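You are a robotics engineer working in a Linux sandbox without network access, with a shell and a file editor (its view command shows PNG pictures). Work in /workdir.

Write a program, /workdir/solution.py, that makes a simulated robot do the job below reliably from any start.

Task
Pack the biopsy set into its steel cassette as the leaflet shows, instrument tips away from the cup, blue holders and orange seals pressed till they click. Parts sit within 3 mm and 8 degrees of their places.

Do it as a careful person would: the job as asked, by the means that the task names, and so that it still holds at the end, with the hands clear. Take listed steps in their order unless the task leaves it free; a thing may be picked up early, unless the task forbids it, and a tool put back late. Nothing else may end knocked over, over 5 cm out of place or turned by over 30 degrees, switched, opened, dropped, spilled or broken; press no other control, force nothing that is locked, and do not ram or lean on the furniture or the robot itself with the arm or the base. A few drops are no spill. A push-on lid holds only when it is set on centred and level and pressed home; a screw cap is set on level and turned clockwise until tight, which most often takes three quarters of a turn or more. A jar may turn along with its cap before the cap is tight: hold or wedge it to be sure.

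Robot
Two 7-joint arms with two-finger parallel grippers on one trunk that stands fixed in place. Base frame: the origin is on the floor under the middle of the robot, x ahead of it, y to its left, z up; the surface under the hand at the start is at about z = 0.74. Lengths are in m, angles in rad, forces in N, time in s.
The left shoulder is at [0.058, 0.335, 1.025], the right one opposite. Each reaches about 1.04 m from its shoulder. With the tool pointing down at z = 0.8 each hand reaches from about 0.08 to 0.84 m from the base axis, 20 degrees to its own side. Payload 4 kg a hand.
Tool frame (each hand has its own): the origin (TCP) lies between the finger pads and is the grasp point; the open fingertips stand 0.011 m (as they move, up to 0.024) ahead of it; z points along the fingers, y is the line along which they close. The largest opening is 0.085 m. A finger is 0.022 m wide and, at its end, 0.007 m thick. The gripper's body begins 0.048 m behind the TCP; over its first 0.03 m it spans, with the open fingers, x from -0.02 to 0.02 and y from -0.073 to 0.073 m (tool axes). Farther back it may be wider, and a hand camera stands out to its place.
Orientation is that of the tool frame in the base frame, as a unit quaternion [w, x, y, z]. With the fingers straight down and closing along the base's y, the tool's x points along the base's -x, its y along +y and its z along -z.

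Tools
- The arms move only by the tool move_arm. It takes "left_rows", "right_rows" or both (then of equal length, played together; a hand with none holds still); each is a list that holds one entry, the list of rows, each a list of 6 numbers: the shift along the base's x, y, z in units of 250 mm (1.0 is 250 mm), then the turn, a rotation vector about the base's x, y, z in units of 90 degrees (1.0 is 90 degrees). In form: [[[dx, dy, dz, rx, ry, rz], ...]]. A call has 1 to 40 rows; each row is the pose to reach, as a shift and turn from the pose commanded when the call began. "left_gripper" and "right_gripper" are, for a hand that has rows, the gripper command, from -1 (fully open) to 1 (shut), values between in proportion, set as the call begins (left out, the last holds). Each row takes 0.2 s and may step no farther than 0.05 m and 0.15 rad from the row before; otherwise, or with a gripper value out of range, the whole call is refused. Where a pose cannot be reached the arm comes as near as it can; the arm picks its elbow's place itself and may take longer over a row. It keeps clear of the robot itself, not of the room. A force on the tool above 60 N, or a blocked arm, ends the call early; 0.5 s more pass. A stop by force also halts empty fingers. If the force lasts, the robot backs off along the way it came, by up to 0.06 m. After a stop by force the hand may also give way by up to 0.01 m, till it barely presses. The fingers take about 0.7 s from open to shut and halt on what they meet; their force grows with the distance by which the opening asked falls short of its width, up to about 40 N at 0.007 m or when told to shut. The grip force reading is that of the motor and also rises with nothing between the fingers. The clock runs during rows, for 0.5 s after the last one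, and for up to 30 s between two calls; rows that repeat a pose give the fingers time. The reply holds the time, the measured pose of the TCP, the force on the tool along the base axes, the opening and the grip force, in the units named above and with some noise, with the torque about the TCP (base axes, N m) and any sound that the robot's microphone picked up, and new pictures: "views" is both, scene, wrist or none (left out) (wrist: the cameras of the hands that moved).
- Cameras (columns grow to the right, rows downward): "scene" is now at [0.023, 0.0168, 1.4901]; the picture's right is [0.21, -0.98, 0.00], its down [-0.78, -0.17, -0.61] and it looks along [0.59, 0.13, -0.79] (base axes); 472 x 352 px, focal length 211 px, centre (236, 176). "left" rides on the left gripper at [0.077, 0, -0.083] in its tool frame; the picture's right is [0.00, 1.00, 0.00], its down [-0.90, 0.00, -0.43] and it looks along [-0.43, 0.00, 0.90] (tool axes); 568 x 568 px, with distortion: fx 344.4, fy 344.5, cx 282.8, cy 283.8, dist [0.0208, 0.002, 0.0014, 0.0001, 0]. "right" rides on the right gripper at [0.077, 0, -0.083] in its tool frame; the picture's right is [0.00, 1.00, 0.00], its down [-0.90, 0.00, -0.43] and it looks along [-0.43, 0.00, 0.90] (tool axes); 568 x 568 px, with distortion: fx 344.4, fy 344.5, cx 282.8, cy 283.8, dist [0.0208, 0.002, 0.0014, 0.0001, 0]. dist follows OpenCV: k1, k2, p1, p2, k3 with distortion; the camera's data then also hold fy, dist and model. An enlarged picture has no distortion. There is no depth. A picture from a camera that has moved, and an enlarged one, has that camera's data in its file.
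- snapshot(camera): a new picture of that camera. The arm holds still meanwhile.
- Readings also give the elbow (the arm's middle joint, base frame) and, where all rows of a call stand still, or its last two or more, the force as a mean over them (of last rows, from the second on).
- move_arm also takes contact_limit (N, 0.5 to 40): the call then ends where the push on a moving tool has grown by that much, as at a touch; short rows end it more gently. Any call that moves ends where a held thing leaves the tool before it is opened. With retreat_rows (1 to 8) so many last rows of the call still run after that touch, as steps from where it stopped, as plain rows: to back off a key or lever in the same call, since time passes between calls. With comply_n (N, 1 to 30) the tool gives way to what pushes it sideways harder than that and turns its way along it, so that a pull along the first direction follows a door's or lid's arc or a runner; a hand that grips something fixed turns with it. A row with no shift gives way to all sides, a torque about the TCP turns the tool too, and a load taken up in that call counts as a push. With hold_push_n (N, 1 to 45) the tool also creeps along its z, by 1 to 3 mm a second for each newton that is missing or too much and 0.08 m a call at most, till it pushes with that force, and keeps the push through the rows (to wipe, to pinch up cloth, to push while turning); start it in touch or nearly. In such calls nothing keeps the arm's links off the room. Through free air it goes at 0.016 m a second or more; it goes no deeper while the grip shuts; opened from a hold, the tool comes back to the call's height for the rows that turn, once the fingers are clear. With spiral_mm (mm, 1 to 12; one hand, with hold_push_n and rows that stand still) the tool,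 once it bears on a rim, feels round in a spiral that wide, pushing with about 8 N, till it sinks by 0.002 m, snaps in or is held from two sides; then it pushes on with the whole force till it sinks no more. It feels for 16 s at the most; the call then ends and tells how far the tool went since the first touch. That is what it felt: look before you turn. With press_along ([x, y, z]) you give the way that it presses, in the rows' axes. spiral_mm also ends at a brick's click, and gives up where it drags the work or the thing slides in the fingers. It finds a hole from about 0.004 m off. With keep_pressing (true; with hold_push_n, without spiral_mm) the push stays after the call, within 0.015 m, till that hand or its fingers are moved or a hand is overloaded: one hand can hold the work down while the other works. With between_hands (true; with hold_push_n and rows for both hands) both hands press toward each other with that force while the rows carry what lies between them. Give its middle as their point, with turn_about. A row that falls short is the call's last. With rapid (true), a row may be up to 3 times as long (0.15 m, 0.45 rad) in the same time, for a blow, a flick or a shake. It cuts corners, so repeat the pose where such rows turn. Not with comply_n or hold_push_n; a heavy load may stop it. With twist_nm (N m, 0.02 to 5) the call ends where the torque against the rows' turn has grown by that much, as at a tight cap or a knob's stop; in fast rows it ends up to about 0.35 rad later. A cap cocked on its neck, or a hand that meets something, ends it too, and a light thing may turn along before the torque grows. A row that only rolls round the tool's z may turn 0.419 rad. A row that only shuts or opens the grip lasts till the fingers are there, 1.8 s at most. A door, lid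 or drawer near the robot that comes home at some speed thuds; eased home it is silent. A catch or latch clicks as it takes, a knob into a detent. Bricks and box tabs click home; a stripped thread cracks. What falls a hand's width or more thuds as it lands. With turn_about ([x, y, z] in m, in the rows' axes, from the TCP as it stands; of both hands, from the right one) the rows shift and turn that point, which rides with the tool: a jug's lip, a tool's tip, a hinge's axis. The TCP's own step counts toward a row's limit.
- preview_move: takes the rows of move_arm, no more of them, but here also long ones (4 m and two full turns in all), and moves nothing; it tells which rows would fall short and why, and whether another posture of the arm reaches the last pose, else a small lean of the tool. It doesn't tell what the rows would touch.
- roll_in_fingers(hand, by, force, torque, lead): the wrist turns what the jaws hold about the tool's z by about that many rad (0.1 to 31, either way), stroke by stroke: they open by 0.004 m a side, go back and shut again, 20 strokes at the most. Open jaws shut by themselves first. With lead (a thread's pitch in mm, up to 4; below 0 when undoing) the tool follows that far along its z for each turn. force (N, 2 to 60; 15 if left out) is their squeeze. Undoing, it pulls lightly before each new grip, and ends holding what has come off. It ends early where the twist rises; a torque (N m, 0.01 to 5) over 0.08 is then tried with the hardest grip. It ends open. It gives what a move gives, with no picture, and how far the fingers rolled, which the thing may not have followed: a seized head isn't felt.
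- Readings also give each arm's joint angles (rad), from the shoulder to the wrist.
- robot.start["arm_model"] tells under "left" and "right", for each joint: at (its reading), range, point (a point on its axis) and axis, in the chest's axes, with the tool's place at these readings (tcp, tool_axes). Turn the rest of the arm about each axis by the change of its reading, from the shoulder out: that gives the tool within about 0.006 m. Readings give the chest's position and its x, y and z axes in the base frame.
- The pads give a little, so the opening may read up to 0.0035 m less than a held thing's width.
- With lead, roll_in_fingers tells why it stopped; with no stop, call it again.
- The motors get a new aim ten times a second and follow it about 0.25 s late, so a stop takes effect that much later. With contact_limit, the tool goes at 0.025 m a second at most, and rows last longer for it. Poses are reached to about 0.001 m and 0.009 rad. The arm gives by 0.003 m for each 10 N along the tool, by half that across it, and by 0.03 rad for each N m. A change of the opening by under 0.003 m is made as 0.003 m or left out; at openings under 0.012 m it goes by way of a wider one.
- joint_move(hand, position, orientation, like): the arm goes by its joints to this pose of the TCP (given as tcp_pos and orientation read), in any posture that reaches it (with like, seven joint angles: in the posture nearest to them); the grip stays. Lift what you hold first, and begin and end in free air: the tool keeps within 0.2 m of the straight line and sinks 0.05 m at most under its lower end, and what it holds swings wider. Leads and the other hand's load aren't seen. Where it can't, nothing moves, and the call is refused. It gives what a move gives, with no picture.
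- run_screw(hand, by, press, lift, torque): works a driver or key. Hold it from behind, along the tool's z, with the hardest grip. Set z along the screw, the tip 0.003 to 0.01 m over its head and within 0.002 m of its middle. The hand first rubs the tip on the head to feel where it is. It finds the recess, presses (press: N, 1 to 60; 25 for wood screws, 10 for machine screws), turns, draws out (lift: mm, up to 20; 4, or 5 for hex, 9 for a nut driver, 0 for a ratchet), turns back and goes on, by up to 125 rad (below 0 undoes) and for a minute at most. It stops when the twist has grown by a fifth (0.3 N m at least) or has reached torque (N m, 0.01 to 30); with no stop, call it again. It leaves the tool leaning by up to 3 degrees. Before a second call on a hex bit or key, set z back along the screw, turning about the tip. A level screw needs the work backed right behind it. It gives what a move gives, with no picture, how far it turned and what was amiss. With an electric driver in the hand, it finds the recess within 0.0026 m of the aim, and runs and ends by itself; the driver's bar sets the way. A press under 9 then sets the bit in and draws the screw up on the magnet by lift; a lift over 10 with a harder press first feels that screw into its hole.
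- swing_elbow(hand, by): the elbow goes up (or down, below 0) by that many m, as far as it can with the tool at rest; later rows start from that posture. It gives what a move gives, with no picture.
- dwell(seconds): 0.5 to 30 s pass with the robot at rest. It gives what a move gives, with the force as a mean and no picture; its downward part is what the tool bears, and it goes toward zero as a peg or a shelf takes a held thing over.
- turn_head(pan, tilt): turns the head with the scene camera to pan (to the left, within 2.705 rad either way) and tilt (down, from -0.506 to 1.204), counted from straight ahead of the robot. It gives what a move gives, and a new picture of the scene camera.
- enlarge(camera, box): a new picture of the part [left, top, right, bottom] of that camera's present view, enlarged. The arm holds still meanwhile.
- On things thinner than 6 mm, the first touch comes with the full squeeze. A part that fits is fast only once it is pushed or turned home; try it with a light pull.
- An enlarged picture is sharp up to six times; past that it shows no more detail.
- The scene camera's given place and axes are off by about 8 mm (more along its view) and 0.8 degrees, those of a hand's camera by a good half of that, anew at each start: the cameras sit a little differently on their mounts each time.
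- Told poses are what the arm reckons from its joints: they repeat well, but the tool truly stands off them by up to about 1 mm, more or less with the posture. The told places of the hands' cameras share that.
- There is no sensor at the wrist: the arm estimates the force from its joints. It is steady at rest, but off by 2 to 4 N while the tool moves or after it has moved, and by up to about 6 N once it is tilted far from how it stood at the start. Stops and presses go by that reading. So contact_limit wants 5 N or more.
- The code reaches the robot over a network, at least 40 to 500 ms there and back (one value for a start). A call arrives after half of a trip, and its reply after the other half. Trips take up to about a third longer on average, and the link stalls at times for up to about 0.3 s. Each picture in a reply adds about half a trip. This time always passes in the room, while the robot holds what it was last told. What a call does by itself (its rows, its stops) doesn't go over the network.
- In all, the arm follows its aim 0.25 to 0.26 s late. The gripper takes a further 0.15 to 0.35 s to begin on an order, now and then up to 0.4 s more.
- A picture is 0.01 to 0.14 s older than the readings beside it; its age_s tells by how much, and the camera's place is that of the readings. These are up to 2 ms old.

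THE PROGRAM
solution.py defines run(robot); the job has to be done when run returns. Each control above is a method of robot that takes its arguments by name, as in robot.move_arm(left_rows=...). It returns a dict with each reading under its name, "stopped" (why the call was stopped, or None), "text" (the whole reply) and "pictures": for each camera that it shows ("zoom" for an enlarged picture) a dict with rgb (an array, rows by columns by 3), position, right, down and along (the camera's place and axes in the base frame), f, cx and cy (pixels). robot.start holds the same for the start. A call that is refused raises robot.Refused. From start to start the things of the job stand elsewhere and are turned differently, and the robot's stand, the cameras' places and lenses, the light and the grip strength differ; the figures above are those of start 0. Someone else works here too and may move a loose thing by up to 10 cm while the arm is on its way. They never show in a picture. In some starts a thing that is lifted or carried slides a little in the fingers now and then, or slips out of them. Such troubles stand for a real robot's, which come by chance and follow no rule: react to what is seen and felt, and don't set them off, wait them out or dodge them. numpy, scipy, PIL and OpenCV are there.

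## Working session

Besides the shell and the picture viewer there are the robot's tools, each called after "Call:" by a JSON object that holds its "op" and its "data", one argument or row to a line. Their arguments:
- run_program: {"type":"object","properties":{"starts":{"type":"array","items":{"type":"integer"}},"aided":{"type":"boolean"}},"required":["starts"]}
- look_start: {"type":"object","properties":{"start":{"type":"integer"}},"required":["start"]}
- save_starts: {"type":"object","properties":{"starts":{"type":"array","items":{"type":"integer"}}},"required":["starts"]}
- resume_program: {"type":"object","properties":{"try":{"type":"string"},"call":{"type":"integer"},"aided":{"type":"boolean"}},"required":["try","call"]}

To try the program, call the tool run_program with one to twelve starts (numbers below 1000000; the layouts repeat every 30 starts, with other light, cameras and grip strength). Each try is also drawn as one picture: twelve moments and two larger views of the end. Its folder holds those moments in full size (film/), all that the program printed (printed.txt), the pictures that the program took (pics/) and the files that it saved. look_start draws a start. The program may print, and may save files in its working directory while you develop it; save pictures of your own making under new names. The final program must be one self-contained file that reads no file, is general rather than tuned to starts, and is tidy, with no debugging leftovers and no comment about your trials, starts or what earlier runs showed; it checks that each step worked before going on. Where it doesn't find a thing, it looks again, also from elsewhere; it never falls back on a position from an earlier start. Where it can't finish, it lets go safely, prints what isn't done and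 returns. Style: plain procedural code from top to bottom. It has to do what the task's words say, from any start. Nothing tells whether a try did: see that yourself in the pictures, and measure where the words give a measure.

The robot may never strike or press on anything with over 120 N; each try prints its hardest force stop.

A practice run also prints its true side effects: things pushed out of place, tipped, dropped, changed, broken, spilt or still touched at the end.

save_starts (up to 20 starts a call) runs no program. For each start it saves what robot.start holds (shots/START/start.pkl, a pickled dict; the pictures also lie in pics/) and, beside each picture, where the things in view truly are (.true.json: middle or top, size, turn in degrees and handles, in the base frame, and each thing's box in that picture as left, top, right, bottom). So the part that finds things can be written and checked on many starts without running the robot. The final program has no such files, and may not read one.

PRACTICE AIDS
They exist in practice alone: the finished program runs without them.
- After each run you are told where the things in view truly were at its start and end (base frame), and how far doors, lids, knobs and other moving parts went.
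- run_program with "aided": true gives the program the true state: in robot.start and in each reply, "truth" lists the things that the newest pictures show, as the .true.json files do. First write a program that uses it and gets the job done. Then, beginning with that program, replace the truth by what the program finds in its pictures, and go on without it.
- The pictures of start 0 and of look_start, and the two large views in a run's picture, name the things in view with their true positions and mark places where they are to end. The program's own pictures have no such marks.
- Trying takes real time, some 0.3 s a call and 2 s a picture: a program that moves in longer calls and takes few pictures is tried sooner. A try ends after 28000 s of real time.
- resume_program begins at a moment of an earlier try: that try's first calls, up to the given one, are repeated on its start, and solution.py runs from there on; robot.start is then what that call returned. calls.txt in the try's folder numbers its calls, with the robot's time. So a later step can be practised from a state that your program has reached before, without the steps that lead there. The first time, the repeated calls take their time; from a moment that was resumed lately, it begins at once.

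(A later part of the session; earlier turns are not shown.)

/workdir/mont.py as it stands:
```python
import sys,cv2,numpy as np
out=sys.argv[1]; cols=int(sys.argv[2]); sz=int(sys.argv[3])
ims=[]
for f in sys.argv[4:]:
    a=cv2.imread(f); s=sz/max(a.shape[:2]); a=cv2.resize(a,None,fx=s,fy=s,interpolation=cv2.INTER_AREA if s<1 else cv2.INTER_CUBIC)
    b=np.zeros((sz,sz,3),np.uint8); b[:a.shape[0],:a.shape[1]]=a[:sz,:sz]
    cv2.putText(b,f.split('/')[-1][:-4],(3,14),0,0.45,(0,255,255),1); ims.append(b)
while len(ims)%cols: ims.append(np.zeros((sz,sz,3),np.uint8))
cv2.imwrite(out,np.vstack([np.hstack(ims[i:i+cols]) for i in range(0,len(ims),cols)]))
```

Call:
{"op": "run_program", "data": {
  "starts": [590,600,603,607,611,614,617,620,622,625,627,629]
}}

```text
start 590: the program ran to its end; ended at 1295 s after 768 calls; force stops 0; side effects: none; picture: runs/059_start590/film.png
truly, at the start (base frame, m): ball probe middle [0.568, 0.154, 0.765], turned 180.0 degrees; blunt obturator middle [0.568, 0.222, 0.765], turned 180.0 degrees; tissue tamper middle [0.568, 0.12, 0.765], turned 180.0 degrees; depth gauge middle [0.567, 0.189, 0.765], turned -180.0 degrees; white guide bush middle [0.778, -0.358, 0.746], turned 3.0 degrees; black guide bush middle [0.779, -0.297, 0.762], turned 174.0 degrees; pink guide bush middle [0.614, -0.417, 0.754], turned -177.0 degrees; small steel cup middle [0.697, -0.23, 0.762], turned -15.0 degrees; steam indicator vial middle [0.877, -0.29, 0.756], turned -110.0 degrees; cassette lid middle [0.552, -0.05, 0.766], turned -90.0 degrees; notched silicone bar middle [0.508, 0.331, 0.746], turned 36.0 degrees; notched silicone bar middle [0.586, 0.333, 0.746], turned 2.0 degrees; silicone guide block middle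 [0.704, -0.338, 0.755], turned 157.0 degrees; tamper seal middle [0.598, -0.299, 0.756], turned -68.0 degrees; tamper seal middle [0.503, -0.3, 0.756], turned -33.0 degrees; biopsy set board middle [0.635, -0.05, 0.755], turned -90.0 degrees
truly, at the end (base frame, m): ball probe middle [0.67, -0.007, 0.769], turned -90.0 degrees; blunt obturator middle [0.7, -0.007, 0.769], turned -90.0 degrees; tissue tamper middle [0.73, -0.007, 0.769], turned -90.0 degrees; depth gauge middle [0.76, -0.007, 0.769], turned -90.0 degrees; white guide bush middle [0.666, -0.136, 0.771], turned 159.0 degrees; black guide bush middle [0.691, -0.136, 0.771], turned -174.0 degrees; pink guide bush middle [0.716, -0.136, 0.771], turned -160.0 degrees; small steel cup middle [0.757, -0.125, 0.766], turned -31.0 degrees; steam indicator vial middle [0.694, -0.1, 0.768], turned -124.0 degrees; cassette lid middle [0.715, -0.05, 0.798], turned -90.0 degrees; notched silicone bar middle [0.715, -0.056, 0.764], turned 90.0 degrees; notched silicone bar middle [0.715, 0.028, 0.764], turned 89.0 degrees; silicone guide block middle [0.69, -0.136, 0.76], turned 89.0 degrees; tamper seal middle [0.714, -0.18, 0.8], turned -129.0 degrees
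The set is packed and sealed.

start 600: the program ran to its end; ended at 1168 s after 692 calls; force stops 0; side effects: none; picture: runs/059_start600/film.png
truly, at the start (base frame, m): ball probe middle [0.568, 0.304, 0.765], turned 180.0 degrees; blunt obturator middle [0.568, 0.372, 0.765], turned 180.0 degrees; tissue tamper middle [0.568, 0.27, 0.765], turned 180.0 degrees; depth gauge middle [0.567, 0.339, 0.765], turned -180.0 degrees; white guide bush middle [0.698, -0.125, 0.762], turned -74.0 degrees; black guide bush middle [0.688, -0.179, 0.762], turned -104.0 degrees; pink guide bush middle [0.44, -0.068, 0.754], turned -98.0 degrees; small steel cup middle [0.536, -0.139, 0.762], turned -21.0 degrees; steam indicator vial middle [0.555, -0.226, 0.756], turned 132.0 degrees; cassette lid middle [0.552, 0.1, 0.766], turned -90.0 degrees; notched silicone bar middle [0.585, 0.497, 0.746], turned -177.0 degrees; notched silicone bar middle [0.703, 0.387, 0.754], turned -51.0 degrees; silicone guide block middle [0.772, -0.184, 0.755], turned -132.0 degrees; tamper seal middle [0.477, -0.087, 0.756], turned 2.0 degrees; tamper seal middle [0.618, -0.276, 0.748], turned 166.0 degrees; biopsy set board middle [0.635, 0.1, 0.755], turned -90.0 degrees
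truly, at the end (base frame, m): ball probe middle [0.669, 0.144, 0.769], turned -90.0 degrees; blunt obturator middle [0.699, 0.143, 0.769], turned -90.0 degrees; tissue tamper middle [0.729, 0.144, 0.769], turned -90.0 degrees; depth gauge middle [0.759, 0.144, 0.769], turned -90.0 degrees; white guide bush middle [0.666, 0.014, 0.771], turned -90.0 degrees; black guide bush middle [0.691, 0.014, 0.772], turned -97.0 degrees; pink guide bush middle [0.715, 0.014, 0.771], turned -20.0 degrees; small steel cup middle [0.756, 0.027, 0.766], turned 2.0 degrees; steam indicator vial middle [0.694, 0.05, 0.768], turned 148.0 degrees; cassette lid middle [0.713, 0.1, 0.798], turned -90.0 degrees; notched silicone bar middle [0.714, 0.094, 0.764], turned 90.0 degrees; notched silicone bar middle [0.714, 0.178, 0.764], turned 90.0 degrees; silicone guide block middle [0.69, 0.014, 0.76], turned -90.0 degrees; tamper seal middle [0.714, -0.03, 0.8], turned -113.0 degrees
The set is packed and sealed.

start 603: the program ran to its end; ended at 1333 s after 775 calls; force stops 0; side effects: none; picture: runs/059_start603/film.png
truly, at the start (base frame, m): ball probe middle [0.518, 0.204, 0.765], turned 180.0 degrees; blunt obturator middle [0.518, 0.272, 0.765], turned 180.0 degrees; tissue tamper middle [0.518, 0.17, 0.765], turned 180.0 degrees; depth gauge middle [0.517, 0.239, 0.765], turned -180.0 degrees; white guide bush middle [0.655, -0.22, 0.762], turned -35.0 degrees; black guide bush middle [0.69, -0.297, 0.754], turned 59.0 degrees; pink guide bush middle [0.404, -0.171, 0.754], turned -131.0 degrees; small steel cup middle [0.723, -0.177, 0.762], turned 75.0 degrees; steam indicator vial middle [0.4, -0.026, 0.756], turned -43.0 degrees; cassette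 lid middle [0.502, 0.0, 0.766], turned -90.0 degrees; notched silicone bar middle [0.389, 0.154, 0.746], turned -8.0 degrees; notched silicone bar middle [0.657, 0.301, 0.753], turned 90.0 degrees; silicone guide block middle [0.695, -0.255, 0.755], turned -90.0 degrees; tamper seal middle [0.545, -0.33, 0.748], turned 43.0 degrees; tamper seal middle [0.565, -0.379, 0.748], turned 127.0 degrees; biopsy set board middle [0.585, 0.0, 0.755], turned -90.0 degrees
truly, at the end (base frame, m): ball probe middle [0.62, 0.043, 0.769], turned -90.0 degrees; blunt obturator middle [0.651, 0.043, 0.769], turned -91.0 degrees; tissue tamper middle [0.68, 0.044, 0.769], turned -91.0 degrees; depth gauge middle [0.711, 0.043, 0.769], turned -90.0 degrees; white guide bush middle [0.616, -0.085, 0.771], turned -68.0 degrees; black guide bush middle [0.641, -0.085, 0.771], turned 82.0 degrees; pink guide bush middle [0.665, -0.086, 0.771], turned 127.0 degrees; small steel cup middle [0.706, -0.074, 0.766], turned 75.0 degrees; steam indicator vial middle [0.645, -0.05, 0.768], turned 33.0 degrees; cassette lid middle [0.666, 0.0, 0.798], turned -90.0 degrees; notched silicone bar middle [0.665, -0.006, 0.764], turned 90.0 degrees; notched silicone bar middle [0.666, 0.078, 0.764], turned -90.0 degrees; silicone guide block middle [0.641, -0.086, 0.76], turned -90.0 degrees; tamper seal middle [0.664, -0.13, 0.8], turned 10.0 degrees
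Mishap with the white bush: it slipped out of the fingers
Mishap with the pink bush: it slipped out of the fingers
The set is packed and sealed.

start 607: the program ran to its end; ended at 1242 s after 762 calls; force stops 0; side effects: none; picture: runs/059_start607/film.png
truly, at the start (base frame, m): ball probe middle [0.568, 0.304, 0.765], turned 180.0 degrees; blunt obturator middle [0.568, 0.372, 0.765], turned 180.0 degrees; tissue tamper middle [0.568, 0.27, 0.765], turned 180.0 degrees; depth gauge middle [0.567, 0.339, 0.765], turned -180.0 degrees; white guide bush middle [0.66, -0.125, 0.762], turned -90.0 degrees; black guide bush middle [0.66, -0.165, 0.762], turned -90.0 degrees; pink guide bush middle [0.897, -0.194, 0.754], turned -115.0 degrees; small steel cup middle [0.789, -0.245, 0.754], turned 119.0 degrees; steam indicator vial middle [0.693, -0.294, 0.756], turned -24.0 degrees; cassette lid middle [0.552, 0.1, 0.766], turned -90.0 degrees; notched silicone bar middle [0.72, 0.418, 0.751], turned 90.0 degrees; notched silicone bar middle [0.725, 0.3, 0.759], turned -90.0 degrees; silicone guide block middle [0.745, -0.155, 0.755], turned -90.0 degrees; tamper seal middle [0.523, -0.177, 0.756], turned -159.0 degrees; tamper seal middle [0.71, -0.12, 0.756], turned 83.0 degrees; biopsy set board middle [0.635, 0.1, 0.755], turned -90.0 degrees
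truly, at the end (base frame, m): ball probe middle [0.671, 0.144, 0.769], turned -90.0 degrees; blunt obturator middle [0.7, 0.144, 0.769], turned -90.0 degrees; tissue tamper middle [0.731, 0.143, 0.769], turned -90.0 degrees; depth gauge middle [0.761, 0.143, 0.769], turned -90.0 degrees; white guide bush middle [0.666, 0.015, 0.771], turned -113.0 degrees; pink guide bush middle [0.716, 0.014, 0.771], turned -125.0 degrees; small steel cup middle [0.758, 0.026, 0.766], turned 134.0 degrees; steam indicator vial middle [0.695, 0.05, 0.768], turned 22.0 degrees; cassette lid middle [0.715, 0.1, 0.798], turned -90.0 degrees; notched silicone bar middle [0.715, 0.094, 0.764], turned -90.0 degrees; notched silicone bar middle [0.716, 0.178, 0.764], turned -90.0 degrees; silicone guide block middle [0.691, 0.014, 0.76], turned -90.0 degrees; tamper seal middle [0.715, -0.03, 0.8], turned -144.0 degrees; tamper seal middle [0.716, 0.23, 0.8], turned 68.0 degrees
Mishap with the black bush: it slipped out of the fingers
The set is packed and sealed.

start 611: the program ran to its end; ended at 1693 s after 858 calls; force stops 0; side effects: none; picture: runs/059_start611/film.png
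truly, at the start (base frame, m): ball probe middle [0.518, 0.204, 0.765], turned 180.0 degrees; blunt obturator middle [0.518, 0.272, 0.765], turned 180.0 degrees; tissue tamper middle [0.518, 0.17, 0.765], turned 180.0 degrees; depth gauge middle [0.517, 0.239, 0.765], turned -180.0 degrees; white guide bush middle [0.699, -0.296, 0.754], turned -116.0 degrees; black guide bush middle [0.655, -0.307, 0.746], turned -13.0 degrees; pink guide bush middle [0.705, -0.171, 0.762], turned -41.0 degrees; small steel cup middle [0.581, -0.271, 0.762], turned -2.0 degrees; steam indicator vial middle [0.48, -0.323, 0.756], turned 107.0 degrees; cassette lid middle [0.502, 0.0, 0.766], turned -90.0 degrees; notched silicone bar middle [0.576, 0.394, 0.746], turned 118.0 degrees; notched silicone bar middle [0.393, 0.131, 0.746], turned -2.0 degrees; silicone guide block middle [0.695, -0.255, 0.755], turned -90.0 degrees; tamper seal middle [0.663, -0.33, 0.748], turned 91.0 degrees; tamper seal middle [0.792, -0.224, 0.748], turned -4.0 degrees; biopsy set board middle [0.585, 0.0, 0.755], turned -90.0 degrees
truly, at the end (base frame, m): ball probe middle [0.619, 0.044, 0.769], turned -90.0 degrees; blunt obturator middle [0.65, 0.042, 0.769], turned -90.0 degrees; tissue tamper middle [0.68, 0.043, 0.769], turned -90.0 degrees; depth gauge middle [0.709, 0.043, 0.769], turned -90.0 degrees; pink guide bush middle [0.665, -0.086, 0.771], turned -52.0 degrees; small steel cup middle [0.707, -0.074, 0.766], turned -48.0 degrees; cassette lid middle [0.665, -0.001, 0.798], turned -90.0 degrees; notched silicone bar middle [0.665, -0.006, 0.764], turned 90.0 degrees; notched silicone bar middle [0.665, 0.078, 0.764], turned 90.0 degrees; silicone guide block middle [0.64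, -0.086, 0.76], turned -90.0 degrees
Mishap with the seal: it slipped out of the fingers
Mishap with the seal: no grip reaches it
Mishap with the seal: it is no longer there
Mishap with the seal: no grip reaches it
Mishap with the seal: no grip reaches it
Mishap with the seal: no grip reaches it
Mishap with the seal: no grip reaches it
Mishap with the seal: no grip reaches it
Mishap with the seal: no grip reaches it
Mishap with the seal: no grip reaches it
Mishap with the seal: no grip reaches it
Mishap with the seal: no grip reaches it
Mishap with the seal: no grip reaches it
Mishap with the seal: no grip reaches it
Mishap with the seal: no grip reaches it
Stopped, seal: no grip reaches it
Not done: seal

start 614: the program ran to its end; ended at 1416 s after 759 calls; force stops 0; side effects: none; picture: runs/059_start614/film.png
truly, at the start (base frame, m): ball probe middle [0.468, 0.254, 0.765], turned 180.0 degrees; blunt obturator middle [0.468, 0.322, 0.765], turned 180.0 degrees; tissue tamper middle [0.468, 0.22, 0.765], turned 180.0 degrees; depth gauge middle [0.467, 0.289, 0.765], turned -180.0 degrees; white guide bush middle [0.579, -0.184, 0.762], turned -122.0 degrees; black guide bush middle [0.56, -0.215, 0.762], turned -90.0 degrees; pink guide bush middle [0.625, -0.299, 0.754], turned -141.0 degrees; small steel cup middle [0.678, -0.301, 0.754], turned -44.0 degrees; steam indicator vial middle [0.561, -0.333, 0.756], turned 92.0 degrees; cassette lid middle [0.452, 0.05, 0.766], turned -90.0 degrees; notched silicone bar middle [0.607, 0.386, 0.75], turned 69.0 degrees; notched silicone bar middle [0.625, 0.25, 0.759], turned -90.0 degrees; silicone guide block middle [0.645, -0.205, 0.755], turned -90.0 degrees; tamper seal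 middle [0.333, -0.046, 0.748], turned 42.0 degrees; tamper seal middle [0.505, -0.21, 0.756], turned 160.0 degrees; biopsy set board middle [0.535, 0.05, 0.755], turned -90.0 degrees
truly, at the end (base frame, m): ball probe middle [0.571, 0.093, 0.769], turned -90.0 degrees; blunt obturator middle [0.601, 0.092, 0.769], turned -90.0 degrees; tissue tamper middle [0.631, 0.094, 0.769], turned -90.0 degrees; depth gauge middle [0.66, 0.094, 0.769], turned -90.0 degrees; white guide bush middle [0.567, -0.035, 0.771], turned -142.0 degrees; pink guide bush middle [0.616, -0.035, 0.771], turned -139.0 degrees; small steel cup middle [0.657, -0.023, 0.766], turned -14.0 degrees; steam indicator vial middle [0.596, 0.0, 0.768], turned -165.0 degrees; cassette lid middle [0.616, 0.05, 0.798], turned -90.0 degrees; notched silicone bar middle [0.616, 0.044, 0.764], turned 90.0 degrees; notched silicone bar middle [0.616, 0.128, 0.764], turned -90.0 degrees; silicone guide block middle [0.592, -0.036, 0.76], turned -90.0 degrees; tamper seal middle [0.615, -0.08, 0.8], turned -6.0 degrees
Mishap with the bar: it is no longer there
The set is packed and sealed.

start 617: the program ran to its end; ended at 1209 s after 715 calls; force stops 0; side effects: none; picture: runs/059_start617/film.png
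truly, at the start (base frame, m): ball probe middle [0.468, 0.204, 0.765], turned 180.0 degrees; blunt obturator middle [0.468, 0.272, 0.765], turned 180.0 degrees; tissue tamper middle [0.468, 0.17, 0.765], turned 180.0 degrees; depth gauge middle [0.467, 0.239, 0.765], turned -180.0 degrees; white guide bush middle [0.584, -0.229, 0.762], turned 77.0 degrees; black guide bush middle [0.56, -0.265, 0.762], turned -90.0 degrees; pink guide bush middle [0.642, -0.169, 0.762], turned -61.0 degrees; small steel cup middle [0.522, -0.378, 0.754], turned -37.0 degrees; steam indicator vial middle [0.348, -0.206, 0.756], turned -151.0 degrees; cassette lid middle [0.452, 0.0, 0.766], turned -90.0 degrees; notched silicone bar middle [0.658, 0.273, 0.754], turned -152.0 degrees; notched silicone bar middle [0.625, 0.2, 0.759], turned -90.0 degrees; silicone guide block middle [0.665, -0.285, 0.755], turned 6.0 degrees; tamper seal middle [0.392, -0.335, 0.748], turned -72.0 degrees; tamper seal middle [0.714, -0.304, 0.748], turned 49.0 degrees; biopsy set board middle [0.535, 0.0, 0.755], turned -90.0 degrees
truly, at the end (base frame, m): ball probe middle [0.57, 0.043, 0.769], turned -90.0 degrees; blunt obturator middle [0.599, 0.043, 0.769], turned -90.0 degrees; tissue tamper middle [0.63, 0.043, 0.769], turned -90.0 degrees; depth gauge middle [0.659, 0.043, 0.769], turned -90.0 degrees; white guide bush middle [0.566, -0.086, 0.771], turned 69.0 degrees; black guide bush middle [0.591, -0.086, 0.771], turned -95.0 degrees; pink guide bush middle [0.616, -0.086, 0.771], turned -55.0 degrees; small steel cup middle [0.656, -0.074, 0.766], turned -84.0 degrees; steam indicator vial middle [0.595, -0.05, 0.768], turned -136.0 degrees; cassette lid middle [0.614, 0.0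, 0.798], turned -90.0 degrees; notched silicone bar middle [0.615, 0.077, 0.764], turned 90.0 degrees; notched silicone bar middle [0.615, -0.007, 0.764], turned -90.0 degrees; silicone guide block middle [0.59, -0.086, 0.76], turned 90.0 degrees; tamper seal middle [0.614, -0.131, 0.8], turned 125.0 degrees
The set is packed and sealed.

start 620: the program ran to its end; ended at 1363 s after 811 calls; force stops 0; side effects: none; picture: runs/059_start620/film.png
truly, at the start (base frame, m): ball probe middle [0.568, 0.154, 0.765], turned 180.0 degrees; blunt obturator middle [0.568, 0.222, 0.765], turned 180.0 degrees; tissue tamper middle [0.568, 0.12, 0.765], turned 180.0 degrees; depth gauge middle [0.567, 0.189, 0.765], turned -180.0 degrees; white guide bush middle [0.778, -0.358, 0.746], turned 3.0 degrees; black guide bush middle [0.779, -0.297, 0.762], turned 174.0 degrees; pink guide bush middle [0.614, -0.417, 0.754], turned -177.0 degrees; small steel cup middle [0.697, -0.23, 0.762], turned -15.0 degrees; steam indicator vial middle [0.877, -0.29, 0.756], turned -110.0 degrees; cassette lid middle [0.552, -0.05, 0.766], turned -90.0 degrees; notched silicone bar middle [0.508, 0.331, 0.746], turned 36.0 degrees; notched silicone bar middle [0.586, 0.333, 0.746], turned 2.0 degrees; silicone guide block middle [0.704, -0.338, 0.755], turned 157.0 degrees; tamper seal middle [0.598, -0.299, 0.756], turned -68.0 degrees; tamper seal middle [0.503, -0.3, 0.756], turned -33.0 degrees; biopsy set board middle [0.635, -0.05, 0.755], turned -90.0 degrees
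truly, at the end (base frame, m): ball probe middle [0.67, -0.007, 0.769], turned -90.0 degrees; blunt obturator middle [0.7, -0.007, 0.769], turned -90.0 degrees; tissue tamper middle [0.731, -0.007, 0.769], turned -90.0 degrees; depth gauge middle [0.76, -0.007, 0.769], turned -90.0 degrees; white guide bush middle [0.665, -0.136, 0.771], turned -161.0 degrees; black guide bush middle [0.691, -0.136, 0.771], turned -173.0 degrees; pink guide bush middle [0.715, -0.136, 0.771], turned -143.0 degrees; small steel cup middle [0.756, -0.125, 0.766], turned -30.0 degrees; steam indicator vial middle [0.695, -0.1, 0.768], turned -125.0 degrees; cassette lid middle [0.715, -0.05, 0.798], turned -90.0 degrees; notched silicone bar middle [0.715, -0.056, 0.764], turned 90.0 degrees; notched silicone bar middle [0.715, 0.028, 0.764], turned 90.0 degrees; silicone guide block middle [0.691, -0.136, 0.76], turned 90.0 degrees; tamper seal middle [0.714, -0.18, 0.8], turned -129.0 degrees
Mishap with the bar: it has slid in the fingers
The set is packed and sealed.

start 622: the program ran to its end; ended at 1269 s after 731 calls; force stops 0; side effects: none; picture: runs/059_start622/film.png
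truly, at the start (base frame, m): ball probe middle [0.518, 0.204, 0.765], turned 180.0 degrees; blunt obturator middle [0.518, 0.272, 0.765], turned 180.0 degrees; tissue tamper middle [0.518, 0.17, 0.765], turned 180.0 degrees; depth gauge middle [0.517, 0.239, 0.765], turned -180.0 degrees; white guide bush middle [0.61, -0.225, 0.762], turned -90.0 degrees; black guide bush middle [0.664, -0.31, 0.746], turned 174.0 degrees; pink guide bush middle [0.46, -0.248, 0.762], turned 138.0 degrees; small steel cup middle [0.578, -0.334, 0.754], turned 102.0 degrees; steam indicator vial middle [0.386, -0.054, 0.756], turned 54.0 degrees; cassette lid middle [0.502, 0.0, 0.766], turned -90.0 degrees; notched silicone bar middle [0.716, 0.231, 0.754], turned -47.0 degrees; notched silicone bar middle [0.546, 0.37, 0.746], turned -41.0 degrees; silicone guide block middle [0.671, -0.236, 0.755], turned -95.0 degrees; tamper seal middle [0.424, -0.249, 0.756], turned 138.0 degrees; tamper seal middle [0.518, -0.381, 0.748], turned -151.0 degrees; biopsy set board middle [0.585, 0.0, 0.755], turned -90.0 degrees
truly, at the end (base frame, m): ball probe middle [0.62, 0.044, 0.769], turned -90.0 degrees; blunt obturator middle [0.651, 0.044, 0.769], turned -90.0 degrees; tissue tamper middle [0.68, 0.044, 0.769], turned -90.0 degrees; depth gauge middle [0.71, 0.043, 0.769], turned -90.0 degrees; white guide bush middle [0.616, -0.086, 0.771], turned -112.0 degrees; black guide bush middle [0.641, -0.086, 0.771], turned 7.0 degrees; pink guide bush middle [0.665, -0.086, 0.771], turned -143.0 degrees; small steel cup middle [0.707, -0.074, 0.766], turned 60.0 degrees; steam indicator vial middle [0.645, -0.05, 0.768], turned 22.0 degrees; cassette lid middle [0.665, 0.0, 0.798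], turned -90.0 degrees; notched silicone bar middle [0.665, -0.006, 0.764], turned 90.0 degrees; notched silicone bar middle [0.665, 0.078, 0.764], turned 89.0 degrees; silicone guide block middle [0.641, -0.086, 0.76], turned -90.0 degrees; tamper seal middle [0.664, -0.13, 0.8], turned -158.0 degrees
The set is packed and sealed.

start 625: the program ran to its end; ended at 1260 s after 729 calls; force stops 0; side effects: none; picture: runs/059_start625/film.png
truly, at the start (base frame, m): ball probe middle [0.518, 0.154, 0.765], turned 180.0 degrees; blunt obturator middle [0.518, 0.222, 0.765], turned 180.0 degrees; tissue tamper middle [0.518, 0.12, 0.765], turned 180.0 degrees; depth gauge middle [0.517, 0.189, 0.765], turned -180.0 degrees; white guide bush middle [0.659, -0.333, 0.762], turned -130.0 degrees; black guide bush middle [0.657, -0.273, 0.762], turned -100.0 degrees; pink guide bush middle [0.59, -0.374, 0.754], turned -82.0 degrees; small steel cup middle [0.561, -0.316, 0.762], turned -50.0 degrees; steam indicator vial middle [0.464, -0.337, 0.764], turned 147.0 degrees; cassette lid middle [0.502, -0.05, 0.766], turned -90.0 degrees; notched silicone bar middle [0.515, 0.278, 0.746], turned -90.0 degrees; notched silicone bar middle [0.731, 0.224, 0.754], turned -113.0 degrees; silicone guide block middle [0.727, -0.334, 0.755], turned -7.0 degrees; tamper seal middle [0.39, -0.045, 0.748], turned 42.0 degrees; tamper seal middle [0.793, -0.358, 0.748], turned 177.0 degrees; biopsy set board middle [0.585, -0.05, 0.755], turned -90.0 degrees
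truly, at the end (base frame, m): ball probe middle [0.62, -0.006, 0.769], turned -90.0 degrees; blunt obturator middle [0.65, -0.007, 0.769], turned -90.0 degrees; tissue tamper middle [0.679, -0.006, 0.769], turned -90.0 degrees; depth gauge middle [0.709, -0.007, 0.769], turned -90.0 degrees; white guide bush middle [0.616, -0.135, 0.771], turned -117.0 degrees; black guide bush middle [0.641, -0.136, 0.771], turned -97.0 degrees; pink guide bush middle [0.665, -0.136, 0.771], turned -53.0 degrees; small steel cup middle [0.707, -0.124, 0.766], turned -90.0 degrees; cassette lid middle [0.665, -0.049, 0.798], turned -90.0 degrees; notched silicone bar middle [0.665, -0.056, 0.764], turned 90.0 degrees; notched silicone bar middle [0.665, 0.028, 0.764], turned 90.0 degrees; silicone guide block middle [0.641, -0.136, 0.76], turned -90.0 degrees; tamper seal middle [0.665, 0.08, 0.8], turned -16.0 degrees; tamper seal middle [0.665, -0.18, 0.8], turned -155.0 degrees
The set is packed and sealed.

start 627: the program ran to its end; ended at 1343 s after 734 calls; force stops 0; side effects: none; picture: runs/059_start627/film.png
truly, at the start (base frame, m): ball probe middle [0.568, 0.204, 0.765], turned 180.0 degrees; blunt obturator middle [0.568, 0.272, 0.765], turned 180.0 degrees; tissue tamper middle [0.568, 0.17, 0.765], turned 180.0 degrees; depth gauge middle [0.567, 0.239, 0.765], turned -180.0 degrees; white guide bush middle [0.66, -0.225, 0.762], turned -90.0 degrees; black guide bush middle [0.718, -0.223, 0.762], turned 0.0 degrees; pink guide bush middle [0.736, -0.183, 0.762], turned 149.0 degrees; small steel cup middle [0.865, -0.326, 0.754], turned 7.0 degrees; steam indicator vial middle [0.796, -0.199, 0.764], turned -45.0 degrees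; cassette lid middle [0.552, 0.0, 0.766], turned -90.0 degrees; notched silicone bar middle [0.765, 0.294, 0.754], turned 90.0 degrees; notched silicone bar middle [0.61, 0.373, 0.746], turned 94.0 degrees; silicone guide block middle [0.697, -0.284, 0.755], turned -5.0 degrees; tamper seal middle [0.601, -0.356, 0.748], turned 147.0 degrees; tamper seal middle [0.44, -0.018, 0.748], turned 17.0 degrees; biopsy set board middle [0.635, 0.0, 0.755], turned -90.0 degrees
truly, at the end (base frame, m): ball probe middle [0.671, 0.044, 0.769], turned -90.0 degrees; blunt obturator middle [0.701, 0.043, 0.769], turned -90.0 degrees; tissue tamper middle [0.731, 0.044, 0.769], turned -90.0 degrees; depth gauge middle [0.76, 0.043, 0.769], turned -90.0 degrees; white guide bush middle [0.666, -0.086, 0.771], turned -113.0 degrees; black guide bush middle [0.691, -0.086, 0.771], turned -8.0 degrees; pink guide bush middle [0.716, -0.086, 0.771], turned 145.0 degrees; small steel cup middle [0.757, -0.075, 0.766], turned 10.0 degrees; steam indicator vial middle [0.695, -0.05, 0.768], turned -44.0 degrees; cassette lid middle [0.716, 0.0, 0.798], turned -90.0 degrees; notched silicone bar middle [0.715, -0.006, 0.764], turned 90.0 degrees; notched silicone bar middle [0.716, 0.078, 0.764], turned 90.0 degrees; silicone guide block middle [0.691, -0.086, 0.76], turned -90.0 degrees; tamper seal middle [0.715, -0.13, 0.8], turned 36.0 degrees
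The set is packed and sealed.

start 629: the program ran to its end; ended at 1253 s after 762 calls; force stops 0; side effects: none; picture: runs/059_start629/film.png
truly, at the start (base frame, m): ball probe middle [0.568, 0.154, 0.765], turned 180.0 degrees; blunt obturator middle [0.568, 0.222, 0.765], turned 180.0 degrees; tissue tamper middle [0.568, 0.12, 0.765], turned 180.0 degrees; depth gauge middle [0.567, 0.189, 0.765], turned -180.0 degrees; white guide bush middle [0.66, -0.275, 0.762], turned -90.0 degrees; black guide bush middle [0.721, -0.355, 0.746], turned -13.0 degrees; pink guide bush middle [0.433, -0.355, 0.754], turned -69.0 degrees; small steel cup middle [0.903, -0.294, 0.754], turned -101.0 degrees; steam indicator vial middle [0.584, -0.441, 0.756], turned -125.0 degrees; cassette lid middle [0.552, -0.05, 0.766], turned -90.0 degrees; notched silicone bar middle [0.842, 0.256, 0.746], turned 177.0 degrees; notched silicone bar middle [0.703, 0.288, 0.746], turned -63.0 degrees; silicone guide block middle [0.745, -0.305, 0.755], turned -90.0 degrees; tamper seal middle [0.755, -0.417, 0.748], turned 149.0 degrees; tamper seal middle [0.71, -0.444, 0.748], turned -114.0 degrees; biopsy set board middle [0.635, -0.05, 0.755], turned -90.0 degrees
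truly, at the end (base frame, m): ball probe middle [0.67, -0.007, 0.769], turned -90.0 degrees; blunt obturator middle [0.7, -0.007, 0.769], turned -90.0 degrees; tissue tamper middle [0.73, -0.007, 0.769], turned -90.0 degrees; depth gauge middle [0.76, -0.007, 0.769], turned -90.0 degrees; white guide bush middle [0.666, -0.136, 0.771], turned -89.0 degrees; black guide bush middle [0.69, -0.136, 0.771], turned -146.0 degrees; pink guide bush middle [0.715, -0.136, 0.771], turned 36.0 degrees; small steel cup middle [0.757, -0.125, 0.766], turned -148.0 degrees; steam indicator vial middle [0.694, -0.1, 0.768], turned -53.0 degrees; cassette lid middle [0.714, -0.05, 0.798], turned -90.0 degrees; notched silicone bar middle [0.715, 0.028, 0.764], turned 90.0 degrees; notched silicone bar middle [0.715, -0.056, 0.764], turned -90.0 degrees; silicone guide block middle [0.69, -0.136, 0.76], turned -90.0 degrees; tamper seal middle [0.714, -0.18, 0.8], turned -57.0 degrees
The set is packed and sealed.
```

View /workdir/runs/059_start611/film.png

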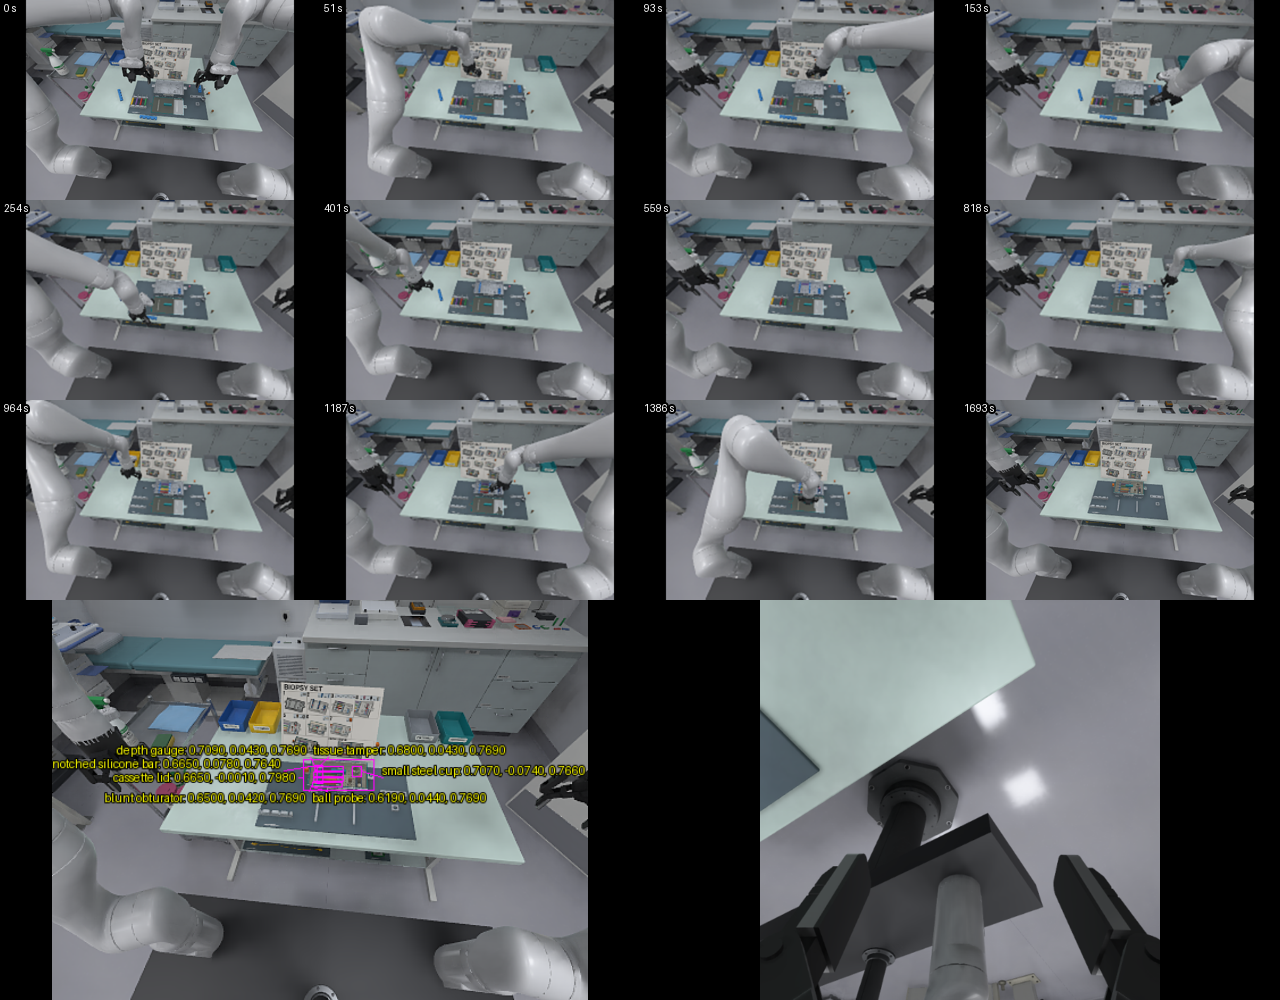

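```bash
cd /workdir && cp solution.py final_candidate.py && ls runs/059_start611 runs/059_start611/film; ls runs/059_start611/pics | wc -l; ls runs/059_start611/pics | tail -80 | grep png | tr '\n' ' '; tail -150 runs/059_start611/calls.txt | cut -c1-160
```

```text
runs/059_start611:
calls.txt
film
film.png
pics
printed.txt
solution.py

runs/059_start611/film:
00_0s.png
01_51s.png
02_93s.png
03_153s.png
04_254s.png
05_401s.png
06_559s.png
07_818s.png
08_964s.png
09_1187s.png
10_1386s.png
11_1693s.png
360
785_zoom.png 789_zoom.png 792_zoom.png 795_zoom.png 798_zoom.png 801_zoom.png 804_zoom.png 807_zoom.png 810_zoom.png 813_zoom.png 816_zoom.png 819_zoom.png 822_zoom.png 825_zoom.png 833_zoom.png 835_zoom.png 849_zoom.png 852_zoom.png 855_zoom.png 858_zoom.png 861_zoom.png 864_zoom.png 867_zoom.png 870_zoom.png 873_zoom.png 876_zoom.png 879_zoom.png 883_zoom.png 886_zoom.png 889_zoom.png 892_zoom.png 895_zoom.png 898_zoom.png 901_zoom.png 904_zoom.png 907_zoom.png 910_zoom.png 913_zoom.png 916_zoom.png 919_zoom.png 709 1427.1 s enlarge
710 1429.4 s move_arm
711 1430.9 s dwell
712 1431.2 s enlarge
713 1436.3 s move_arm
714 1437.9 s dwell
715 1438.2 s enlarge
716 1439.9 s move_arm
717 1441.3 s move_arm
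718 1442.8 s move_arm
719 1444.3 s move_arm
720 1447.0 s move_arm
721 1448.6 s move_arm
722 1450.4 s move_arm
723 1452.4 s move_arm
724 1454.5 s move_arm
725 1456.0 s dwell
726 1456.5 s enlarge
727 1458.9 s move_arm
728 1460.6 s dwell
729 1460.9 s enlarge
730 1464.0 s move_arm
731 1465.5 s dwell
732 1465.9 s enlarge
733 1469.0 s move_arm
734 1470.5 s dwell
735 1471.0 s enlarge
736 1473.5 s move_arm
737 1475.0 s dwell
738 1475.5 s enlarge
739 1480.2 s move_arm
740 1481.8 s dwell
741 1482.1 s enlarge
742 1484.4 s move_arm
743 1485.9 s dwell
744 1486.3 s enlarge
745 1491.0 s move_arm
746 1492.6 s dwell
747 1493.0 s enlarge
748 1495.7 s move_arm
749 1497.2 s dwell
750 1497.5 s enlarge
751 1499.8 s move_arm
752 1501.3 s dwell
753 1501.7 s enlarge
754 1506.2 s move_arm
755 1507.7 s dwell
756 1508.1 s enlarge
757 1510.7 s move_arm
758 1512.2 s dwell
759 1512.6 s enlarge
760 1514.8 s move_arm
761 1516.3 s dwell
762 1516.7 s enlarge
763 1522.7 s move_arm
764 1524.3 s dwell
765 1524.7 s enlarge
766 1526.3 s move_arm
767 1529.0 s move_arm
768 1530.4 s move_arm
769 1532.1 s move_arm
770 1537.4 s move_arm
771 1538.9 s dwell
772 1539.3 s enlarge
773 1541.2 s dwell
774 1541.5 s enlarge
775 1543.1 s move_arm
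776 1545.0 s move_arm
777 1548.1 s move_arm
778 1549.5 s move_arm
779 1551.0 s move_arm
780 1552.4 s move_arm
781 1553.9 s move_arm
782 1555.3 s move_arm
783 1557.0 s move_arm
784 1558.5 s move_arm
785 1560.5 s move_arm
786 1564.6 s move_arm
787 1566.3 s dwell
788 1566.6 s enlarge
789 1568.8 s move_arm
790 1570.4 s dwell
791 1570.8 s enlarge
792 1574.7 s move_arm
793 1576.2 s dwell
794 1576.5 s enlarge
795 1579.0 s move_arm
796 1580.5 s dwell
797 1580.8 s enlarge
798 1584.7 s move_arm
799 1586.2 s dwell
800 1586.6 s enlarge
801 1588.9 s move_arm
802 1590.6 s dwell
803 1591.0 s enlarge
804 1594.9 s move_arm
805 1596.5 s dwell
806 1596.8 s enlarge
807 1599.1 s move_arm
808 1600.7 s dwell
809 1601.0 s enlarge
810 1605.2 s move_arm
811 1606.8 s dwell
812 1607.2 s enlarge
813 1609.6 s move_arm
814 1611.2 s dwell
815 1611.6 s enlarge
816 1615.4 s move_arm
817 1617.0 s dwell
818 1617.4 s enlarge
819 1620.4 s move_arm
820 1622.0 s dwell
821 1622.3 s enlarge
822 1627.1 s move_arm
823 1628.6 s dwell
824 1629.0 s enlarge
825 1632.2 s move_arm
826 1633.7 s dwell
827 1634.1 s enlarge
828 1638.7 s move_arm
829 1640.3 s dwell
830 1640.7 s enlarge
831 1643.0 s move_arm
832 1644.6 s dwell
833 1644.9 s enlarge
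834 1648.6 s move_arm
835 1650.2 s dwell
836 1650.6 s enlarge
837 1652.9 s move_arm
838 1654.5 s dwell
839 1654.8 s enlarge
840 1658.7 s move_arm
841 1660.2 s dwell
842 1660.6 s enlarge
843 1663.1 s move_arm
844 1664.7 s dwell
845 1665.0 s enlarge
846 1669.0 s move_arm
847 1670.6 s dwell
848 1671.0 s enlarge
849 1673.4 s move_arm
850 1675.0 s dwell
851 1675.3 s enlarge
852 1679.1 s move_arm
853 1680.7 s dwell
854 1681.1 s enlarge
855 1683.5 s move_arm
856 1685.0 s dwell
857 1685.4 s enlarge
858 1692.4 s move_arm
```

```bash
cd /workdir && ls runs/059_start611/pics | grep png | awk -F_ '$1>735' | tr '\n' ' '; P=runs/059_start611/pics; python3 mont.py m.png 4 400 $P/773_zoom.png $P/785_zoom.png $P/789_zoom.png $P/792_zoom.png $P/795_zoom.png $P/798_zoom.png $P/801_zoom.png $P/804_zoom.png $P/849_zoom.png $P/852_zoom.png $P/916_zoom.png $P/919_zoom.png
```

```text
737_zoom.png 748_zoom.png 750_zoom.png 761_zoom.png 764_zoom.png 768_zoom.png 771_zoom.png 774_zoom.png 785_zoom.png 789_zoom.png 792_zoom.png 795_zoom.png 798_zoom.png 801_zoom.png 804_zoom.png 807_zoom.png 810_zoom.png 813_zoom.png 816_zoom.png 819_zoom.png 822_zoom.png 825_zoom.png 833_zoom.png 835_zoom.png 849_zoom.png 852_zoom.png 855_zoom.png 858_zoom.png 861_zoom.png 864_zoom.png 867_zoom.png 870_zoom.png 873_zoom.png 876_zoom.png 879_zoom.png 883_zoom.png 886_zoom.png 889_zoom.png 892_zoom.png 895_zoom.png 898_zoom.png 901_zoom.png 904_zoom.png 907_zoom.png 910_zoom.png 913_zoom.png 916_zoom.png 919_zoom.png [ WARN:0@0.008] global loadsave.cpp:275 findDecoder imread_('runs/059_start611/pics/773_zoom.png'): can't open/read file: check file path/integrity
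Traceback (most recent call last):
  File "/workdir/mont.py", line 5, in <module>
    a=cv2.imread(f); s=sz/max(a.shape[:2]); a=cv2.resize(a,None,fx=s,fy=s,interpolation=cv2.INTER_AREA if s<1 else cv2.INTER_CUBIC)
                              ^^^^^^^
AttributeError: 'NoneType' object has no attribute 'shape'
```

View /workdir/m.png

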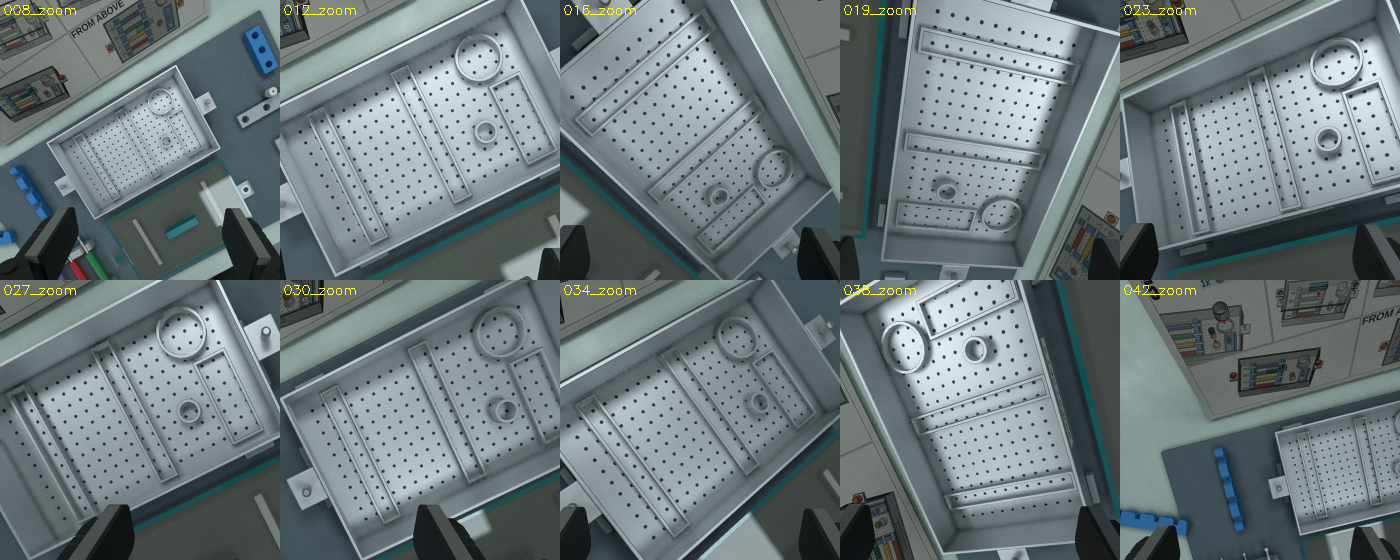

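```bash
cd /workdir && P=runs/059_start611/pics; python3 mont.py m.png 4 380 $P/774_zoom.png $P/785_zoom.png $P/789_zoom.png $P/792_zoom.png $P/795_zoom.png $P/798_zoom.png $P/801_zoom.png $P/804_zoom.png $P/849_zoom.png $P/852_zoom.png $P/916_zoom.png $P/919_zoom.png
```

```text
(no output)
```

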